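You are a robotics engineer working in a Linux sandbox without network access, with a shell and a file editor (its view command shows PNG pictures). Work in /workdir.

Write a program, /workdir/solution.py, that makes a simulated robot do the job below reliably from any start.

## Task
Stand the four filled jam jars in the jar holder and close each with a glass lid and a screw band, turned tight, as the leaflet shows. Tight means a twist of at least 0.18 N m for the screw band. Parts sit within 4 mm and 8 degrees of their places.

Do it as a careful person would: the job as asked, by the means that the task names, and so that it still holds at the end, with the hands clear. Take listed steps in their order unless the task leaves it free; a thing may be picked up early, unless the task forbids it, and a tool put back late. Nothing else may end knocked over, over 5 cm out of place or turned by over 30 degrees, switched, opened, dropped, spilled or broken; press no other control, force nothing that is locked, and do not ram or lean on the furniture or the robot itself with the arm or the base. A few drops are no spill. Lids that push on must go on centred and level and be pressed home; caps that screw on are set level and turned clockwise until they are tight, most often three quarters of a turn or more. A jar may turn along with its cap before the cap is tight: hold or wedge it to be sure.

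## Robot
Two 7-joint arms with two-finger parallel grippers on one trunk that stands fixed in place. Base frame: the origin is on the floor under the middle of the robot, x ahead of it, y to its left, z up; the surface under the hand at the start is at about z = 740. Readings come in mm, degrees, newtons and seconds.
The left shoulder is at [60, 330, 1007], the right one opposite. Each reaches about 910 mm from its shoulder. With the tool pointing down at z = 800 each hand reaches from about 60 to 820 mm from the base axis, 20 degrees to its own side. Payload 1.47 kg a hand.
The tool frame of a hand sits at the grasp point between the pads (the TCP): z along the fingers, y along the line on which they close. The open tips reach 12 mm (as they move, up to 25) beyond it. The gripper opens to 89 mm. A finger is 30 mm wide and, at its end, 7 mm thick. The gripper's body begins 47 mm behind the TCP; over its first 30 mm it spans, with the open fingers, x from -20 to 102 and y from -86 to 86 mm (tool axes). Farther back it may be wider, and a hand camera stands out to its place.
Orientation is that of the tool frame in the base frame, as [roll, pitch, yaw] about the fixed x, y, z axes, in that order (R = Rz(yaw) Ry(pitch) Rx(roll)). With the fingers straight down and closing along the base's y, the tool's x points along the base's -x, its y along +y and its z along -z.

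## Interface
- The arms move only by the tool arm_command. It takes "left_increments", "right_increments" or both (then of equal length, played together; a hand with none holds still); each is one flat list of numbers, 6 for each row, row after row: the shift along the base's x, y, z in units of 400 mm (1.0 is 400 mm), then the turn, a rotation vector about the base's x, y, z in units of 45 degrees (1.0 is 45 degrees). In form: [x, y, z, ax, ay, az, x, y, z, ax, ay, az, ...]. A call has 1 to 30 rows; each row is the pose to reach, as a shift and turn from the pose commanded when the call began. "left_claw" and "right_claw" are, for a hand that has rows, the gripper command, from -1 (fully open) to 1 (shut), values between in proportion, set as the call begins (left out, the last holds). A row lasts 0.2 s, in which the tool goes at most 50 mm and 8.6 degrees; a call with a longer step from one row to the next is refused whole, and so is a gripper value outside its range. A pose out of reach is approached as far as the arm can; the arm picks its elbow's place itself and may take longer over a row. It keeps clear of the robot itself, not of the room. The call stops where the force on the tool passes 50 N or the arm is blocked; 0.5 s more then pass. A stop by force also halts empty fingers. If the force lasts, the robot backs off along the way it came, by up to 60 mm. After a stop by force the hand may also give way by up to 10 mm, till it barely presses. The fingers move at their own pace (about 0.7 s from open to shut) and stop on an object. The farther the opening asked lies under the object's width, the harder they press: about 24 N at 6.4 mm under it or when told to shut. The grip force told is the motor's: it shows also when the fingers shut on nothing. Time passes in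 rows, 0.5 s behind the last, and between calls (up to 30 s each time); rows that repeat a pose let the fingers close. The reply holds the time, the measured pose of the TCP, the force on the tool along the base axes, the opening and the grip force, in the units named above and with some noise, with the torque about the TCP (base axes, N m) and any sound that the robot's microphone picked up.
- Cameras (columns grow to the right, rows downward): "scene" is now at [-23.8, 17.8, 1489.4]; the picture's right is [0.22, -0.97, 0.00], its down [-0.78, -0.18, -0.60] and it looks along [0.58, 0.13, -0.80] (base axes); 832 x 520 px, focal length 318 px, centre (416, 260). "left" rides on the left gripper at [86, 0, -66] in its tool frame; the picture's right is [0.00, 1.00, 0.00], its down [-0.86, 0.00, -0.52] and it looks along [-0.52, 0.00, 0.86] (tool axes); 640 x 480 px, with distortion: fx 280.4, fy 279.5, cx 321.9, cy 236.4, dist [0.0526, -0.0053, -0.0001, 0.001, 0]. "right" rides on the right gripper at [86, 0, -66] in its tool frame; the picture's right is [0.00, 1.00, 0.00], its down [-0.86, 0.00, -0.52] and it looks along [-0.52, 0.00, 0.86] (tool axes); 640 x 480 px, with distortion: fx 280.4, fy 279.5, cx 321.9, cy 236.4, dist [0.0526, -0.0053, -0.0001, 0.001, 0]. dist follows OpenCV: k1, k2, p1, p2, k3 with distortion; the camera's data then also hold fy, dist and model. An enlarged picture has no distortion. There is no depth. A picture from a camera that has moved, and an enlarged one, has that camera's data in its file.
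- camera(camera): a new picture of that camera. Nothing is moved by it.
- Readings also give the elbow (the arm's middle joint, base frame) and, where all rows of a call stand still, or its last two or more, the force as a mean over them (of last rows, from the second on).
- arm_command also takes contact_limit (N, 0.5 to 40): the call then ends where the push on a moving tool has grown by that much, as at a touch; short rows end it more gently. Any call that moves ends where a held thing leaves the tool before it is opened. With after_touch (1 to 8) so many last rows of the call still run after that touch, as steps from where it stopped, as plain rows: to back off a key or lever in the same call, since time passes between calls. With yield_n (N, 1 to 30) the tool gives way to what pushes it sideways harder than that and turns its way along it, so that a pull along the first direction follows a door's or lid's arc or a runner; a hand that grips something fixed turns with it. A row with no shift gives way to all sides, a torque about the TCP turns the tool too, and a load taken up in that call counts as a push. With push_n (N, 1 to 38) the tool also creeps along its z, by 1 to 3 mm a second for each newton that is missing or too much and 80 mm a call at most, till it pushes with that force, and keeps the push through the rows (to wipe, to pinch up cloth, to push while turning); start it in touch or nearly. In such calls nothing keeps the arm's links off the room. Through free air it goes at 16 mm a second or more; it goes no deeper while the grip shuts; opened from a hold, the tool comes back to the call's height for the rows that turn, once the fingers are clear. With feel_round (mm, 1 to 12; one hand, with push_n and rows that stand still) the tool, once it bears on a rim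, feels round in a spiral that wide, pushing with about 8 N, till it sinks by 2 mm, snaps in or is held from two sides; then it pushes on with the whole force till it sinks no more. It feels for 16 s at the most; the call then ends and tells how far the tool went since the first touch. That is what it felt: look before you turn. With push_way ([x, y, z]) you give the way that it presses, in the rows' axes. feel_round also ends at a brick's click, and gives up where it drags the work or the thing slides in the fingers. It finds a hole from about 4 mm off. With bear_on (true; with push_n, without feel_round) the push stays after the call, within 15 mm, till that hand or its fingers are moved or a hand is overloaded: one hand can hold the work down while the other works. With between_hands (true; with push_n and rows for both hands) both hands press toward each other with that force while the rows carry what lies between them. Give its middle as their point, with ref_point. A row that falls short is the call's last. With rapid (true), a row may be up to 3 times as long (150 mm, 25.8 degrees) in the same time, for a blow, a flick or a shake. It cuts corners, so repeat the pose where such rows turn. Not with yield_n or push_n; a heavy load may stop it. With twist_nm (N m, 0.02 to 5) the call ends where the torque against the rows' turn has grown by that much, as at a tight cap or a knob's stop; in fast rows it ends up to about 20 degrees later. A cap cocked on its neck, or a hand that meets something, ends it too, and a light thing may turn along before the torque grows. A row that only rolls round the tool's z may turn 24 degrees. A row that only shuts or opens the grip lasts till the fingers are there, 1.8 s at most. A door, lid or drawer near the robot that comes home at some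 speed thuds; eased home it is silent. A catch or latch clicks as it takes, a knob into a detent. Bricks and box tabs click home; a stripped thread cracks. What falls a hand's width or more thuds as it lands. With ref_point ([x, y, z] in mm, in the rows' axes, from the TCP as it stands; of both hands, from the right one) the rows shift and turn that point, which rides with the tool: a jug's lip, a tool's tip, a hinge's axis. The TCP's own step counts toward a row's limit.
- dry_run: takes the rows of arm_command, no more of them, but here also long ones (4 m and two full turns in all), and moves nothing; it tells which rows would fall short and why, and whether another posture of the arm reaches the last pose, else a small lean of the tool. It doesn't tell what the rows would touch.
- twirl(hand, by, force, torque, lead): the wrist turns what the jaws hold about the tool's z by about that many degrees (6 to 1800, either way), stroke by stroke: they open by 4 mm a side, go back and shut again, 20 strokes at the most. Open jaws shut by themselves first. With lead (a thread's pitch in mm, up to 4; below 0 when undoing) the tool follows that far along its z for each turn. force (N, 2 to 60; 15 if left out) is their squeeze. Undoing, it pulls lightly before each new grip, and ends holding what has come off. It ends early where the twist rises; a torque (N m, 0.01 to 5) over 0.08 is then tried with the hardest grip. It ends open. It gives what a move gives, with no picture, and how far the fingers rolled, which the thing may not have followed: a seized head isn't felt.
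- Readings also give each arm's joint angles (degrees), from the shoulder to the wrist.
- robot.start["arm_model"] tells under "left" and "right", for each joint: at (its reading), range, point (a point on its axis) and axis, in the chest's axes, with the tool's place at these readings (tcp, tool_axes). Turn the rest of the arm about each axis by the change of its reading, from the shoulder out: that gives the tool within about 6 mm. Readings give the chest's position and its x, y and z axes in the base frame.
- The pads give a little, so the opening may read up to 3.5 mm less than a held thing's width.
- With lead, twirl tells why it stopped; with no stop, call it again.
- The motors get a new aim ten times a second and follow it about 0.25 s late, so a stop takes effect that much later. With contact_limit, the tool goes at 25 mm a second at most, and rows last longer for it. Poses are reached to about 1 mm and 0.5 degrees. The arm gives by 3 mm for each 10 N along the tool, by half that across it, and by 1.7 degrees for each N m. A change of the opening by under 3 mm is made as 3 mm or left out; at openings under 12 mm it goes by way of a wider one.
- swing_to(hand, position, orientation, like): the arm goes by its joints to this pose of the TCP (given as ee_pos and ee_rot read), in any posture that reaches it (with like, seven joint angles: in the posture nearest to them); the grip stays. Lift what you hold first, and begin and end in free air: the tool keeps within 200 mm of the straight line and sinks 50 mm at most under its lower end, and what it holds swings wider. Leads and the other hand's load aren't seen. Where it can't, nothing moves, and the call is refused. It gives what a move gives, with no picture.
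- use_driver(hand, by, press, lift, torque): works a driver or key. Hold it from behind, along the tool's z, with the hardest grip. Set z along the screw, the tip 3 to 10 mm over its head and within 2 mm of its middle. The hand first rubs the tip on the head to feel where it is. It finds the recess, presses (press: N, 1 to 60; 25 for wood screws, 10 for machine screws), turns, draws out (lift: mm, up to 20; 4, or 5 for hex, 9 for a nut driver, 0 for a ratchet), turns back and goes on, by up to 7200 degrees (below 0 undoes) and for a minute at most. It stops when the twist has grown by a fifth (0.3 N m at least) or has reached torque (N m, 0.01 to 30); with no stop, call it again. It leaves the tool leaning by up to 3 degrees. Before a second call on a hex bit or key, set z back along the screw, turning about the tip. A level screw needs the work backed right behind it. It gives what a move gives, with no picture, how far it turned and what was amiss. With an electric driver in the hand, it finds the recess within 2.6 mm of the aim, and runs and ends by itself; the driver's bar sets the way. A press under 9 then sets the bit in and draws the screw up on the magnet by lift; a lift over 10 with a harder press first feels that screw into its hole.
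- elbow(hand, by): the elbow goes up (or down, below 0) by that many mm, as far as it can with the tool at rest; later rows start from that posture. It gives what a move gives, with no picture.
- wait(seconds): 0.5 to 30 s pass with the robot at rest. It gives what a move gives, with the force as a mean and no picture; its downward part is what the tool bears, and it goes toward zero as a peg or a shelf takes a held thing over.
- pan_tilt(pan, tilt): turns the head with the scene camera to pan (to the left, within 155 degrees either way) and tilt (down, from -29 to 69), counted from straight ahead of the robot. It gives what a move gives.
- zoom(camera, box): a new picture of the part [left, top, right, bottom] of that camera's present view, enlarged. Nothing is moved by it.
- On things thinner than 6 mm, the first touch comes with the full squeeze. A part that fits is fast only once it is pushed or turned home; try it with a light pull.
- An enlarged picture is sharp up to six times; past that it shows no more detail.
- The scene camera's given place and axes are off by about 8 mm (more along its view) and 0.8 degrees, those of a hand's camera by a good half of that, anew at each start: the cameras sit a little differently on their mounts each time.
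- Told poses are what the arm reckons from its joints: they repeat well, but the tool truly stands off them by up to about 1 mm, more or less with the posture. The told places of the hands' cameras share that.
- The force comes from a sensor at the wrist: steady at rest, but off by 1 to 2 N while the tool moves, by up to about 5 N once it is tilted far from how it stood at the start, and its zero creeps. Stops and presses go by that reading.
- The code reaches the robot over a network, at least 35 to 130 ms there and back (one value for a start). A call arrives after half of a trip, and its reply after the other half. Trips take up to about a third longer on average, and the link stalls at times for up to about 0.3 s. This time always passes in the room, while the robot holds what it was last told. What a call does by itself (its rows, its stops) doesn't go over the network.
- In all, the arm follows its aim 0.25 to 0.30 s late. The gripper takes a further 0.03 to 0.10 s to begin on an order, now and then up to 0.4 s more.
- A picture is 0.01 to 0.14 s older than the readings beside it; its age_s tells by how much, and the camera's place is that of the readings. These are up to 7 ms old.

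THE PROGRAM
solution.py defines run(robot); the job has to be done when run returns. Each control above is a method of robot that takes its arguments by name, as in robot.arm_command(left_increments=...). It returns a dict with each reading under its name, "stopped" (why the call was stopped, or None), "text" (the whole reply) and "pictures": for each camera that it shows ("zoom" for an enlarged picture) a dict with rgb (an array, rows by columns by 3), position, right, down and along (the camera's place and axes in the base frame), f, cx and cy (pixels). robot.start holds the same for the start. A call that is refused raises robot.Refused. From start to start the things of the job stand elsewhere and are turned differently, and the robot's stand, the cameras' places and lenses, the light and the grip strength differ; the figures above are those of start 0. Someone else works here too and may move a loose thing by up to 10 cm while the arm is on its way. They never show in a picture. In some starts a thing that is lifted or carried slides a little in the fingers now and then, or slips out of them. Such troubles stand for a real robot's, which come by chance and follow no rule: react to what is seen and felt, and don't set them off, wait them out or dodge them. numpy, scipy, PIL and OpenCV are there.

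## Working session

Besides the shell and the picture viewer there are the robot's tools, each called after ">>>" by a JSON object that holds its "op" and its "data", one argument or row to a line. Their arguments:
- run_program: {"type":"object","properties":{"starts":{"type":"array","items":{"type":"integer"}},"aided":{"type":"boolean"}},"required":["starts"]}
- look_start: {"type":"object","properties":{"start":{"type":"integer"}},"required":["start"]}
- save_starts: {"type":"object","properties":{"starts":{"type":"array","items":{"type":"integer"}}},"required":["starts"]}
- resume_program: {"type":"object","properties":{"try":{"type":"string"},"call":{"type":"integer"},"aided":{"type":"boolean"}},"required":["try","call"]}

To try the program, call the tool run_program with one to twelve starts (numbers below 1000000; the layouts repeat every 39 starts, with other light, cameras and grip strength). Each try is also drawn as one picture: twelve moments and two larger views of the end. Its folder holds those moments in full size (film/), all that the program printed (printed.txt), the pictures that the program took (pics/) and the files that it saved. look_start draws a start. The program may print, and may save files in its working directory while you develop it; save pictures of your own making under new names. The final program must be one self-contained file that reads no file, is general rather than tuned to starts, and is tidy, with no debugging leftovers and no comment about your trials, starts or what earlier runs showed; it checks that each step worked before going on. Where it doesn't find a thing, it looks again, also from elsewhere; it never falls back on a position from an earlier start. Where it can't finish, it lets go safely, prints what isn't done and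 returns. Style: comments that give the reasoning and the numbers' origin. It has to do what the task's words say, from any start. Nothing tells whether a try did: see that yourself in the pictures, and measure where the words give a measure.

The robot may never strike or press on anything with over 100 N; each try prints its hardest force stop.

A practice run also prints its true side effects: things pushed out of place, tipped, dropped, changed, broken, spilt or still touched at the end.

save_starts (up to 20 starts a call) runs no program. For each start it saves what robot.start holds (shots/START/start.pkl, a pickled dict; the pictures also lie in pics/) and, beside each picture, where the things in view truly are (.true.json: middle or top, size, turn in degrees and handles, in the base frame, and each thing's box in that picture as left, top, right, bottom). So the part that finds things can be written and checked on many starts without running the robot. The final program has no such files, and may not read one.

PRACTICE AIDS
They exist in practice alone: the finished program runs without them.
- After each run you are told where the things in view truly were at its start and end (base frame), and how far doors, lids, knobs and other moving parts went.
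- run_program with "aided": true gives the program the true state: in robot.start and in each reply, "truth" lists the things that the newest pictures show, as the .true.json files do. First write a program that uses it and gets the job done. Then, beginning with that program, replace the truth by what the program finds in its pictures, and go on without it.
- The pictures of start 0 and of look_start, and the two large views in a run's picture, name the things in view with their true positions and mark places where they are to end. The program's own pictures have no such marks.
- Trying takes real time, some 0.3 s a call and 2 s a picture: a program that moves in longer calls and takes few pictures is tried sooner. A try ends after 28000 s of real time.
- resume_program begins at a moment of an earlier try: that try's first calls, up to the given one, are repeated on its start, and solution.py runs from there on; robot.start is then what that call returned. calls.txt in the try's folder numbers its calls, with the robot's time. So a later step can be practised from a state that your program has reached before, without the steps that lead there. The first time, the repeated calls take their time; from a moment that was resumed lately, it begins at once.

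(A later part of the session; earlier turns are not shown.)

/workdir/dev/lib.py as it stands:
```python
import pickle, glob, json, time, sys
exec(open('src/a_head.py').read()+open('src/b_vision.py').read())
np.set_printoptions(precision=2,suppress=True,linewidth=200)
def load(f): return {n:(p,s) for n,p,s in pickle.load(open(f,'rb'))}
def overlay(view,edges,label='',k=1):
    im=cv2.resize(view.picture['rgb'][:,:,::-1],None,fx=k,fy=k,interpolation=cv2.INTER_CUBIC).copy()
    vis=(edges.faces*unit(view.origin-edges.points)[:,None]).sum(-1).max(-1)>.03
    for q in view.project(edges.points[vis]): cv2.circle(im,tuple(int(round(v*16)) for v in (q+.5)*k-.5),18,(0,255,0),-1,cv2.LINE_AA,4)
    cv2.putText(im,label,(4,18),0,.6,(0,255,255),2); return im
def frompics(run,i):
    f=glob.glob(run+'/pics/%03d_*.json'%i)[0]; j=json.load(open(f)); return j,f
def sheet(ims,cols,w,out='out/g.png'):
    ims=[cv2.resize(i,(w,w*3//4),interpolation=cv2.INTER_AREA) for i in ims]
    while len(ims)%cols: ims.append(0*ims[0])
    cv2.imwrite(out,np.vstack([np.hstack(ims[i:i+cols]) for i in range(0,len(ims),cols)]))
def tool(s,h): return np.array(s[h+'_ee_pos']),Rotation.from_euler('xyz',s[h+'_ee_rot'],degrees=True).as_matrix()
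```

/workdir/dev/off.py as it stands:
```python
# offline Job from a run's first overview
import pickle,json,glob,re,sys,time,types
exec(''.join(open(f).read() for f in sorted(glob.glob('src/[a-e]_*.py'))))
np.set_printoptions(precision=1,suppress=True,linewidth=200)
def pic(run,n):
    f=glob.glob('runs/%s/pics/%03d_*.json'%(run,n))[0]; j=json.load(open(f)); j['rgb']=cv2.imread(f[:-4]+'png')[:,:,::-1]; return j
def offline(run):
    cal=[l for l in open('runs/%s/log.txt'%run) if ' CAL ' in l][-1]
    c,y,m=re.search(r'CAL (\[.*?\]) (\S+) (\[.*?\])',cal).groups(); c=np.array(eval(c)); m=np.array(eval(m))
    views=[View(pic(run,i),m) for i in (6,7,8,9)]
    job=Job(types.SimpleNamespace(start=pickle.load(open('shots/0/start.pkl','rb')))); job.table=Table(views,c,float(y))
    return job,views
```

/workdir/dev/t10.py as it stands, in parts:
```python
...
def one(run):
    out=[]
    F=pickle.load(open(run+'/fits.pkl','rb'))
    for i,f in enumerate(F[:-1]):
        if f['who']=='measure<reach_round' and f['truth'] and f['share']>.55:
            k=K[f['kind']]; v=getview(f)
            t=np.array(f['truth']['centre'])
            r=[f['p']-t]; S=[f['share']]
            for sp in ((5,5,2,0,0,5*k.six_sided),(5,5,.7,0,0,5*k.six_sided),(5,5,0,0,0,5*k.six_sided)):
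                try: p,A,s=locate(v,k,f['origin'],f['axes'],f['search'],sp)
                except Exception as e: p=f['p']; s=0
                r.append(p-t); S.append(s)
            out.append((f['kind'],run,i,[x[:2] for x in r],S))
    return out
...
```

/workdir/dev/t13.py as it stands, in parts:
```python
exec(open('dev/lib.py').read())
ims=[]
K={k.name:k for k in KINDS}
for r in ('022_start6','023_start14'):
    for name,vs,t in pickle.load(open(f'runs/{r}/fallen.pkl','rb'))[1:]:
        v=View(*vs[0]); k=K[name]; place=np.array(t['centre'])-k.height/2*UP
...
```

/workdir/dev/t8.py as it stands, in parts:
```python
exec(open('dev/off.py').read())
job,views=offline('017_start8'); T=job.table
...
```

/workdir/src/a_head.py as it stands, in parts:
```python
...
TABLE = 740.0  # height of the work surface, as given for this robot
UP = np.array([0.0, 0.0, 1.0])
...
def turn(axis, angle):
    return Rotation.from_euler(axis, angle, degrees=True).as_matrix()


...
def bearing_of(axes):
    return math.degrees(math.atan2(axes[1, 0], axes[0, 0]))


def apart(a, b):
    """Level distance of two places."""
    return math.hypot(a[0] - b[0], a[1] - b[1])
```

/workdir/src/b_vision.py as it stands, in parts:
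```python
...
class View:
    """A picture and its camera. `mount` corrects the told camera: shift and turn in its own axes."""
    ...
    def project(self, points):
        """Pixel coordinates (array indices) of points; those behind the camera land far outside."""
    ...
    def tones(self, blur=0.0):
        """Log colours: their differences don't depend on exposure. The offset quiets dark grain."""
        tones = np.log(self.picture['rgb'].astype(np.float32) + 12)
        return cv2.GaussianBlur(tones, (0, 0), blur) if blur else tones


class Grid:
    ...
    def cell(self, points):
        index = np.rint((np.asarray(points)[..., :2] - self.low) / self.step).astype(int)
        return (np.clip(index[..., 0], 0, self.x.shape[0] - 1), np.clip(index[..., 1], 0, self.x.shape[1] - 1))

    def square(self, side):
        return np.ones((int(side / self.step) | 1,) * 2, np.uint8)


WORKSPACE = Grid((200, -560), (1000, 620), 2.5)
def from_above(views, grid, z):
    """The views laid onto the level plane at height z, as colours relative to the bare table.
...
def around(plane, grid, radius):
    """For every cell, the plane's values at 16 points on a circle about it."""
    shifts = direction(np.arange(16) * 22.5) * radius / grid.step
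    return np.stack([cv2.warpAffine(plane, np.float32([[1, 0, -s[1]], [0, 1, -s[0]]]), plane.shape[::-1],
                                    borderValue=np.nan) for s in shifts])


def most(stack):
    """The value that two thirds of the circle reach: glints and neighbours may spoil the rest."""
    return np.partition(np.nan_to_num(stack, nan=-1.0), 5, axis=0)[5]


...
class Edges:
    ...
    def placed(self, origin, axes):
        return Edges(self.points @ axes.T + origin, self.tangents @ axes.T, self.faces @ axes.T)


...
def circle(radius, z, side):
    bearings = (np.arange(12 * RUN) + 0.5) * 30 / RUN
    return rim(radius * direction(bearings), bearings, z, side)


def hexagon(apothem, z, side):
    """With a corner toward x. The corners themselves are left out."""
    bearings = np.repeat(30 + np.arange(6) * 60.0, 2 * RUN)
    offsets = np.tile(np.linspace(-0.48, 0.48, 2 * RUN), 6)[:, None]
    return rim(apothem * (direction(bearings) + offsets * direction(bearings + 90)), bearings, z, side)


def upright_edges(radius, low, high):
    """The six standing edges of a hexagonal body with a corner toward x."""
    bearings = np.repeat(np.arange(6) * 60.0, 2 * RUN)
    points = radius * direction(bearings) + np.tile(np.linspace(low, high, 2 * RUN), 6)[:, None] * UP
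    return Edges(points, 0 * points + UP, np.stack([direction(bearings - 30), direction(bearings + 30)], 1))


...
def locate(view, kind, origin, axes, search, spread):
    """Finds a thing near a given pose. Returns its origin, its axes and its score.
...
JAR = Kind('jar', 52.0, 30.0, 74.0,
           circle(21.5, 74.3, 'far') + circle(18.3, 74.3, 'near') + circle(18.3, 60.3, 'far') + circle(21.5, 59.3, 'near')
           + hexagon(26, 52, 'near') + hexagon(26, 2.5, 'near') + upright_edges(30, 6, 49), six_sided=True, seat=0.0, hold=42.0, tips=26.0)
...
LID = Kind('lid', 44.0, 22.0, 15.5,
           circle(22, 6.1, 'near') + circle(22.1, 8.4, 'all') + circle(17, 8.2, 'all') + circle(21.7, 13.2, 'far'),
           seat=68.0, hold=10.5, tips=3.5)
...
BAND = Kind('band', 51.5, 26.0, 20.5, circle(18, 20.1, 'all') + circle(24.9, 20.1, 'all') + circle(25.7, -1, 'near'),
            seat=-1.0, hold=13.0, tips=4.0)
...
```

View /workdir/out/g.png

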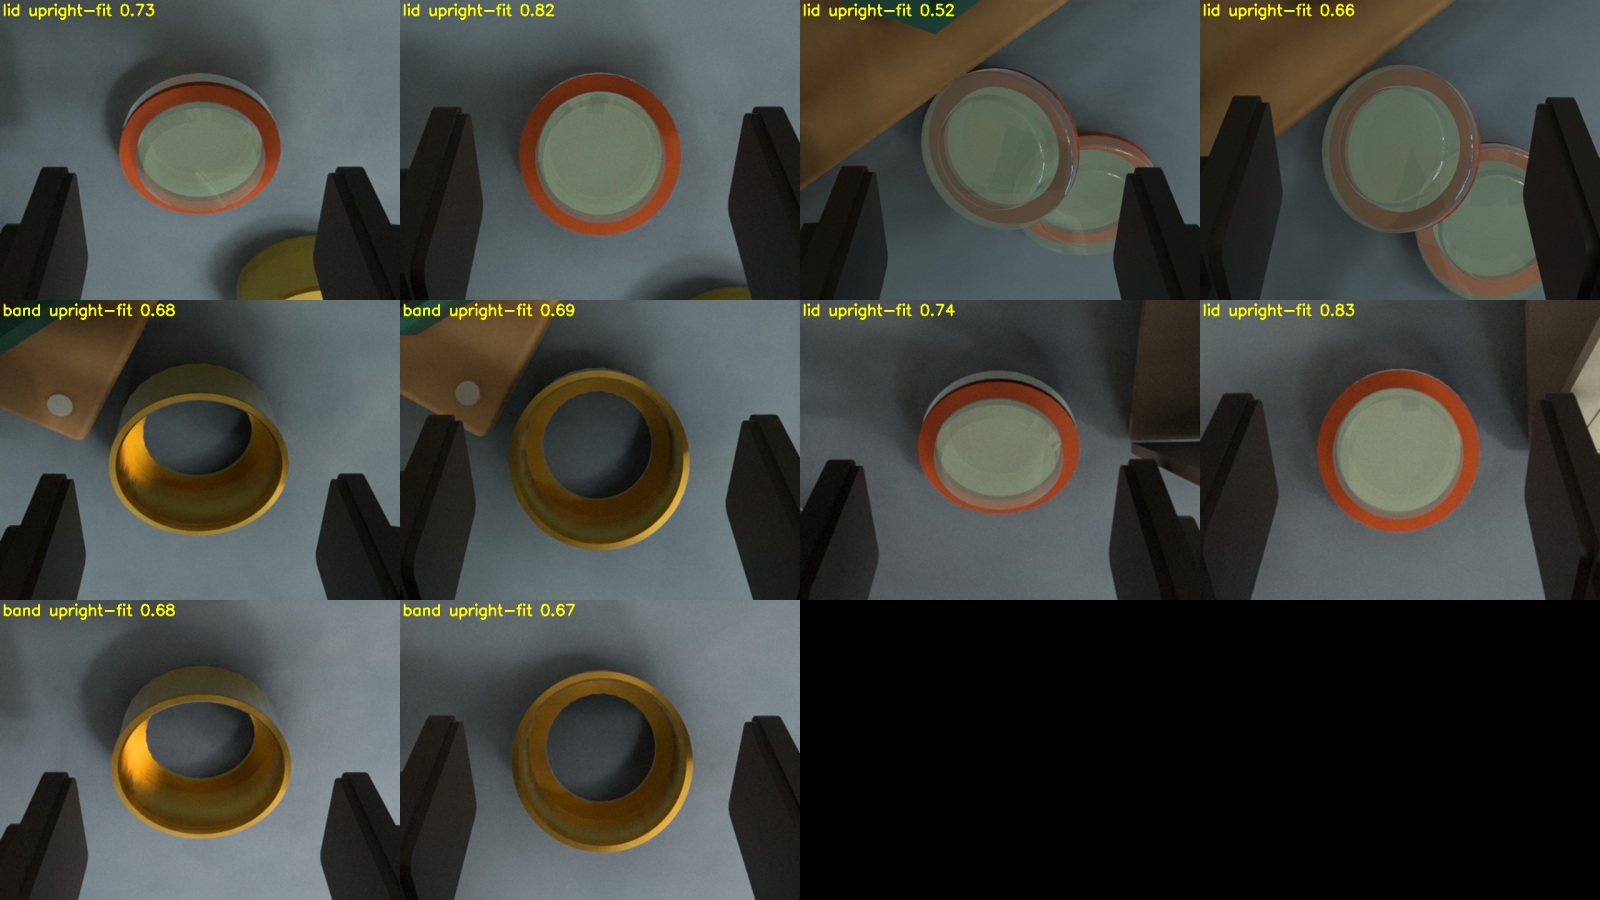

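```bash
cd /workdir && grep -h 'collect' runs/022_start6/log.txt runs/023_start14/log.txt | grep -v ' jar ' | cut -c1-200 | sed -e 's/moved.*s (/(/' ; cat > dev/t14.py <<'EOF'
exec(open('dev/lib.py').read())
def getview(f):
    p=dict(f['pic']); p['rgb']=cv2.imdecode(p['rgb'],1); return View(p,f['mount'])
def tint(v,p,r=19.6,z=8.8):
    px=v.project(circle(r,z,'all').points+p).astype(np.float32)[None]
    t=cv2.remap(v.tones(),px,None,cv2.INTER_LINEAR)[0]
    px=v.project(circle(8,z,'all').points+p).astype(np.float32)[None]
    m=np.median(cv2.remap(v.tones(),px,None,cv2.INTER_LINEAR)[0],0)
    t=t-m
    return np.percentile(t[:,0]-t[:,1],[25,50,75]).round(2).tolist()+np.percentile(t[:,0]-t[:,2],[50]).round(2).tolist()
UL=replace(LID,edges=circle(22,9.4,'all')+circle(17,9.4,'near')+circle(21.7,2.3,'near')+circle(22,7.1,'near')+circle(16.3,15.5,'far'))
UB=replace(BAND,edges=circle(25.6,21,'all')+circle(23.3,21,'all')+circle(18,1,'far')+circle(25.2,.5,'near'))
U={'lid':(LID,UL),'band':(BAND,UB)}
ims=[]
def row(v,name,place,show=False):
    o=[]
    for k in U[name]:
        p,A,s=locate(v,k,place,np.eye(3),(7,7,0,0,0,0),(5,5,.7,0,0,0)); o.append(round(s,2))
    if show: ims.append(overlay(v,k.edges.placed(p,A)))
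    return o+(tint(v,p) if name=='lid' else [])
for r in ('022_start6','023_start14'):
    for name,vs,t in pickle.load(open(f'runs/{r}/fallen.pkl','rb'))[1:]:
        if t['tilt']==180: print(name,row(View(*vs[0]),name,np.r_[t['centre'][:2],740],True))
sheet(ims,4,400)
R={'lid':[],'band':[]}
for run in glob.glob('runs/020_start*'):
    for f in pickle.load(open(run+'/fits.pkl','rb')):
        if f['who']=='measure<hover' and f['kind'] in U and f['p'][2]<750 and f['share']>.55: R[f['kind']].append(row(getview(f),f['kind'],f['origin']))
for k,a in R.items():
    a=np.array(a); print(k,len(a),'min',a.min(0),'max',a.max(0),'margin',(a[:,0]-a[:,1]).min())
EOF
python dev/t14.py
```

```text
[29] FIT#7 collect<prepare band share 0.84 at [ 509.6 -226.3  740. ] ('err', [2.6, -1.3, 0.2], 'tilt', 0)
[29] FIT#8 collect<prepare band share 0.83 at [ 619.9 -263.1  740. ] ('err', [2.9, -1.1, 0.2], 'tilt', 0)
[29] FIT#9 collect<prepare band share 0.83 at [ 781.3 -315.   740. ] ('err', [4.3, -1.0, 0.2], 'tilt', 0)
[29] FIT#10 collect<prepare lid share 0.78 at [ 560.5 -166.8  740. ] ('err', [2.5, -0.8, -0.2], 'tilt', 180)
[29] FIT#11 collect<prepare lid share 0.74 at [415.9  16.2 740. ] ('err', [0.9, -0.8, -0.2], 'tilt', 0)
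[29] FIT#12 collect<prepare lid share 0.69 at [693.9 -60.5 740. ] ('err', [0.9, 0.5, -0.2], 'tilt', 0)
[29] FIT#7 collect<prepare band share 0.84 at [ 704.4 -143.8  740. ] ('err', [1.4, -0.8, 0.2], 'tilt', 0)
[29] FIT#8 collect<prepare band share 0.84 at [ 645.6 -253.7  740. ] ('err', [1.6, -1.7, 0.2], 'tilt', 0)
[29] FIT#9 collect<prepare band share 0.84 at [369.2  30.5 740. ] ('err', [1.2, 0.5, 0.2], 'tilt', 0)
[29] FIT#10 collect<prepare lid share 0.75 at [773.5 310.9 740. ] ('err', [0.5, -0.1, -0.2], 'tilt', 180)
[29] FIT#11 collect<prepare lid share 0.73 at [314.2 -93.5 740. ] ('err', [0.2, -0.5, -0.2], 'tilt', 0)
[29] FIT#12 collect<prepare lid share 0.71 at [ 697.6 -204.2  740. ] ('err', [-0.4, -1.2, -0.2], 'tilt', 0)
lid [0.73, 0.87, 0.34, 0.8, 0.82, 1.18]
lid [0.82, 0.87, 0.81, 0.82, 0.84, 1.28]
band [0.68, 0.84]
band [0.7, 0.84]
lid [0.74, 0.88, 0.28, 0.8, 0.82, 1.15]
lid [0.83, 0.86, 0.83, 0.84, 0.85, 1.31]
band [0.68, 0.82]
band [0.67, 0.82]
lid 48 min [0.73 0.64 0.26 0.28 0.29 0.3 ] max [0.81 0.76 0.38 0.41 0.43 0.48] margin 0.030000000000000027
band 47 min [0.8 0.5] max [0.92 0.61] margin 0.25
```

View /workdir/out/g.png

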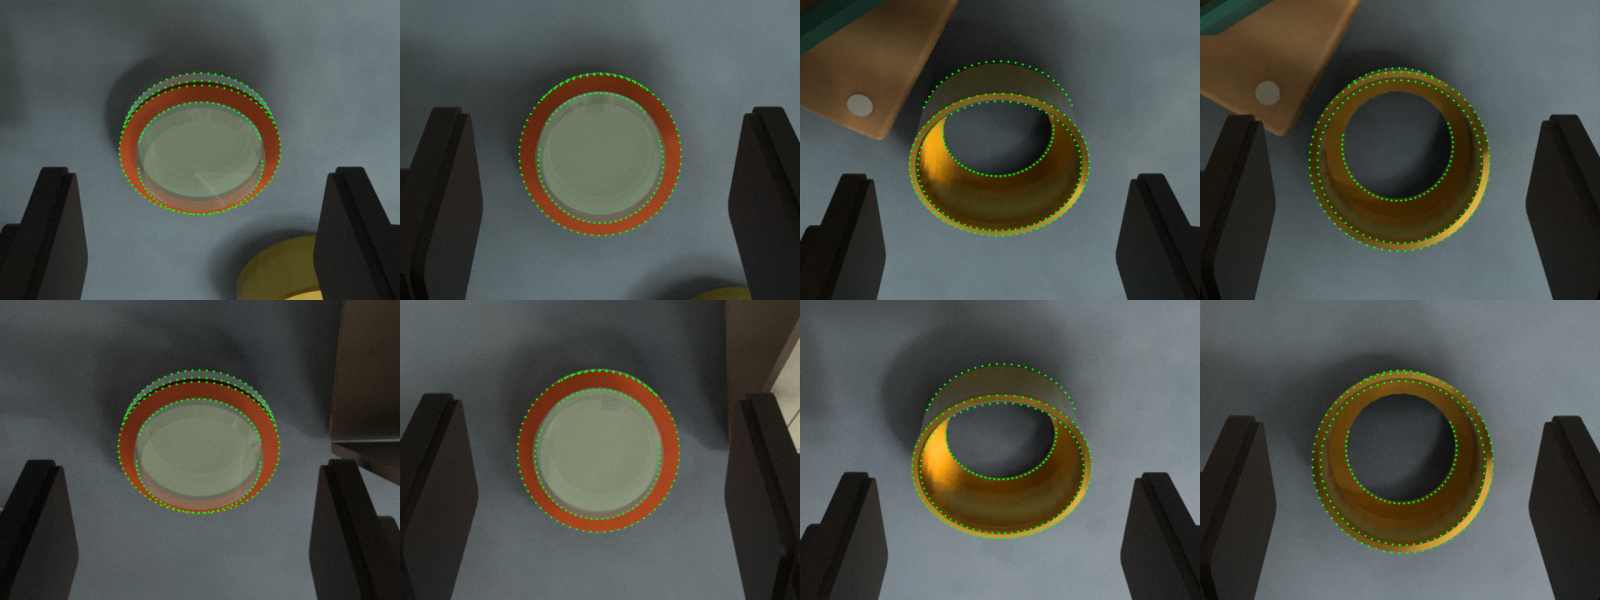

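```bash
cd /workdir && cat > dev/t15.py <<'EOF'
exec(open('dev/off.py').read())
def comps(views,grid):
    red, yellow, bright = from_above(views, grid, TABLE + 20)
    gold = yellow - 3 * np.maximum(-red, 0) - np.maximum(red - 0.7, 0)
    outside = most(around(gold, grid, 21.5) - np.fmax(around(gold, grid, 34), 0))
    hole = most(around(bright, grid, 21.5) - around(bright, grid, 9))
    return outside/.6,hole/.3
for r in ('022_start6','023_start14'):
    _,vs,tr=pickle.load(open(f'runs/{r}/fallen.pkl','rb'))[0]
    views=[View(*v) for v in vs]; o,h=comps(views,WORKSPACE)
    for n,t in tr:
        if n=='band':
            i,j=WORKSPACE.cell(np.array(t['centre'])); print(r,t['tilt'],o[i-2:i+3,j-2:j+3].max().round(2),h[i-2:i+3,j-2:j+3].max().round(2))
    pk=np.argwhere((o>.55)&(o==cv2.dilate(o.astype(np.float32),WORKSPACE.square(50))))
    print([(int(WORKSPACE.x[i,j]),int(WORKSPACE.y[i,j]),round(float(o[i,j]),2)) for i,j in pk])
rest=turn('y',-90)@turn('z',30); foot=np.array([17,0,26.])
E=(upright_edges(30,4,50)+hexagon(26,1.5,'near')+hexagon(26,52,'near')+circle(21.5,59.3,'near')+circle(21.5,74.3,'near')).placed(foot,rest)
LY=replace(JAR,edges=E)
exec(open('dev/lib.py').read().split('def load')[1].split('\n',1)[1])
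job,_=offline('020_start47'); ims=[]
F=pickle.load(open('runs/020_start47/fits.pkl','rb'))
F9=pickle.load(open('runs/017_start9/fits.pkl','rb'))
for f in [F[i] for i in (35,39,43,42)]+[f for f in F9 if f['who'].startswith('collect') and f['truth'] and f['truth']['tilt']>45 and apart(f['truth']['centre'],f['p'])<60]+[f for f in F if f['who']=='collect<prepare' and f['kind']=='jar']:
    p=dict(f['pic']); p['rgb']=cv2.imdecode(p['rgb'],1); v=View(p,f['mount']); t=time.time()
    P,A,s=locate(v,LY,f['origin'],np.eye(3),(26,26,0,0,0,180),(5,5,0,0,0,10))
    print(round(f['share'],2),round(s,2),P+A@(foot+rest[:,2]*37),f['truth']['centre'],f['truth']['tilt'],round(bearing_of(A)),'from spot',P-f['origin'],'%.1f'%(time.time()-t))
    k=3; im=overlay(v,E.placed(P,A),'',k=k); c=(v.project(P+26*UP)*k).astype(int)+500
    ims.append(cv2.copyMakeBorder(im,500,500,500,500,0)[c[1]-240:c[1]+240,c[0]-320:c[0]+320].copy())
sheet(ims[:8],4,400)
EOF
python dev/t15.py
```

```text
022_start6 180 1.35 0.4
022_start6 0 1.36 1.75
022_start6 0 1.4 2.77
022_start6 0 1.36 2.08
[(485, -97, 1.35), (510, -225, 1.4), (522, -10, 0.7), (527, 80, 0.73), (570, 37, 0.76), (617, -262, 1.36), (620, -12, 0.67), (620, 80, 0.68), (780, -315, 1.36), (897, -550, 0.6)]
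023_start14 0 1.51 1.39
023_start14 0 1.45 1.96
023_start14 180 1.34 0.39
023_start14 0 1.38 2.52
[(367, 30, 1.51), (490, -537, 0.57), (522, -10, 0.7), (527, 80, 0.73), (562, -152, 1.34), (570, 37, 0.76), (620, 80, 0.67), (645, -252, 1.38), (702, -142, 1.45)]
0.45 0.75 [364.5  89.1 766. ] [365.0, 90.0, 766.0] 90 86 from spot [ 8.3 11.5  0. ] 1.7
0.48 0.69 [365.1  88.  766. ] [365.0, 90.0, 766.0] 90 86 from spot [-6. 18.  0.] 1.7
0.4 0.45 [367.8  92.8 766. ] [365.0, 90.0, 766.0] 90 -78 from spot [14.6 -1.7  0. ] 1.9
0.45 0.52 [ 204.7 -507.5  766. ] [365.0, 90.0, 766.0] 90 7 from spot [-28.   -5.1   0. ] 2.2
0.42 0.77 [509.1 418.2 766. ] [510.0, 419.0, 766.0] 90 -67 from spot [14.5 -7.7  0. ] 2.1
0.48 0.72 [510.  417.9 766. ] [510.0, 419.0, 766.0] 90 -70 from spot [-5.3 -5.3  0. ] 1.7
0.78 0.56 [760.4 338.2 766. ] [749.0, 333.0, 777.0] 0 -155 from spot [22.3 17.1  0. ] 2.2
0.79 0.62 [719.2 178.3 766. ] [708.0, 176.0, 777.0] 0 -166 from spot [7.4 0.8 0. ] 2.1
0.83 0.67 [625. 232. 766.] [616.0, 230.0, 777.0] 0 -158 from spot [ 6.5 -0.6  0. ] 2.0
0.84 0.6 [460.8 141.1 766. ] [457.0, 141.0, 777.0] 0 -162 from spot [-20.8  -7.5   0. ] 2.0
```

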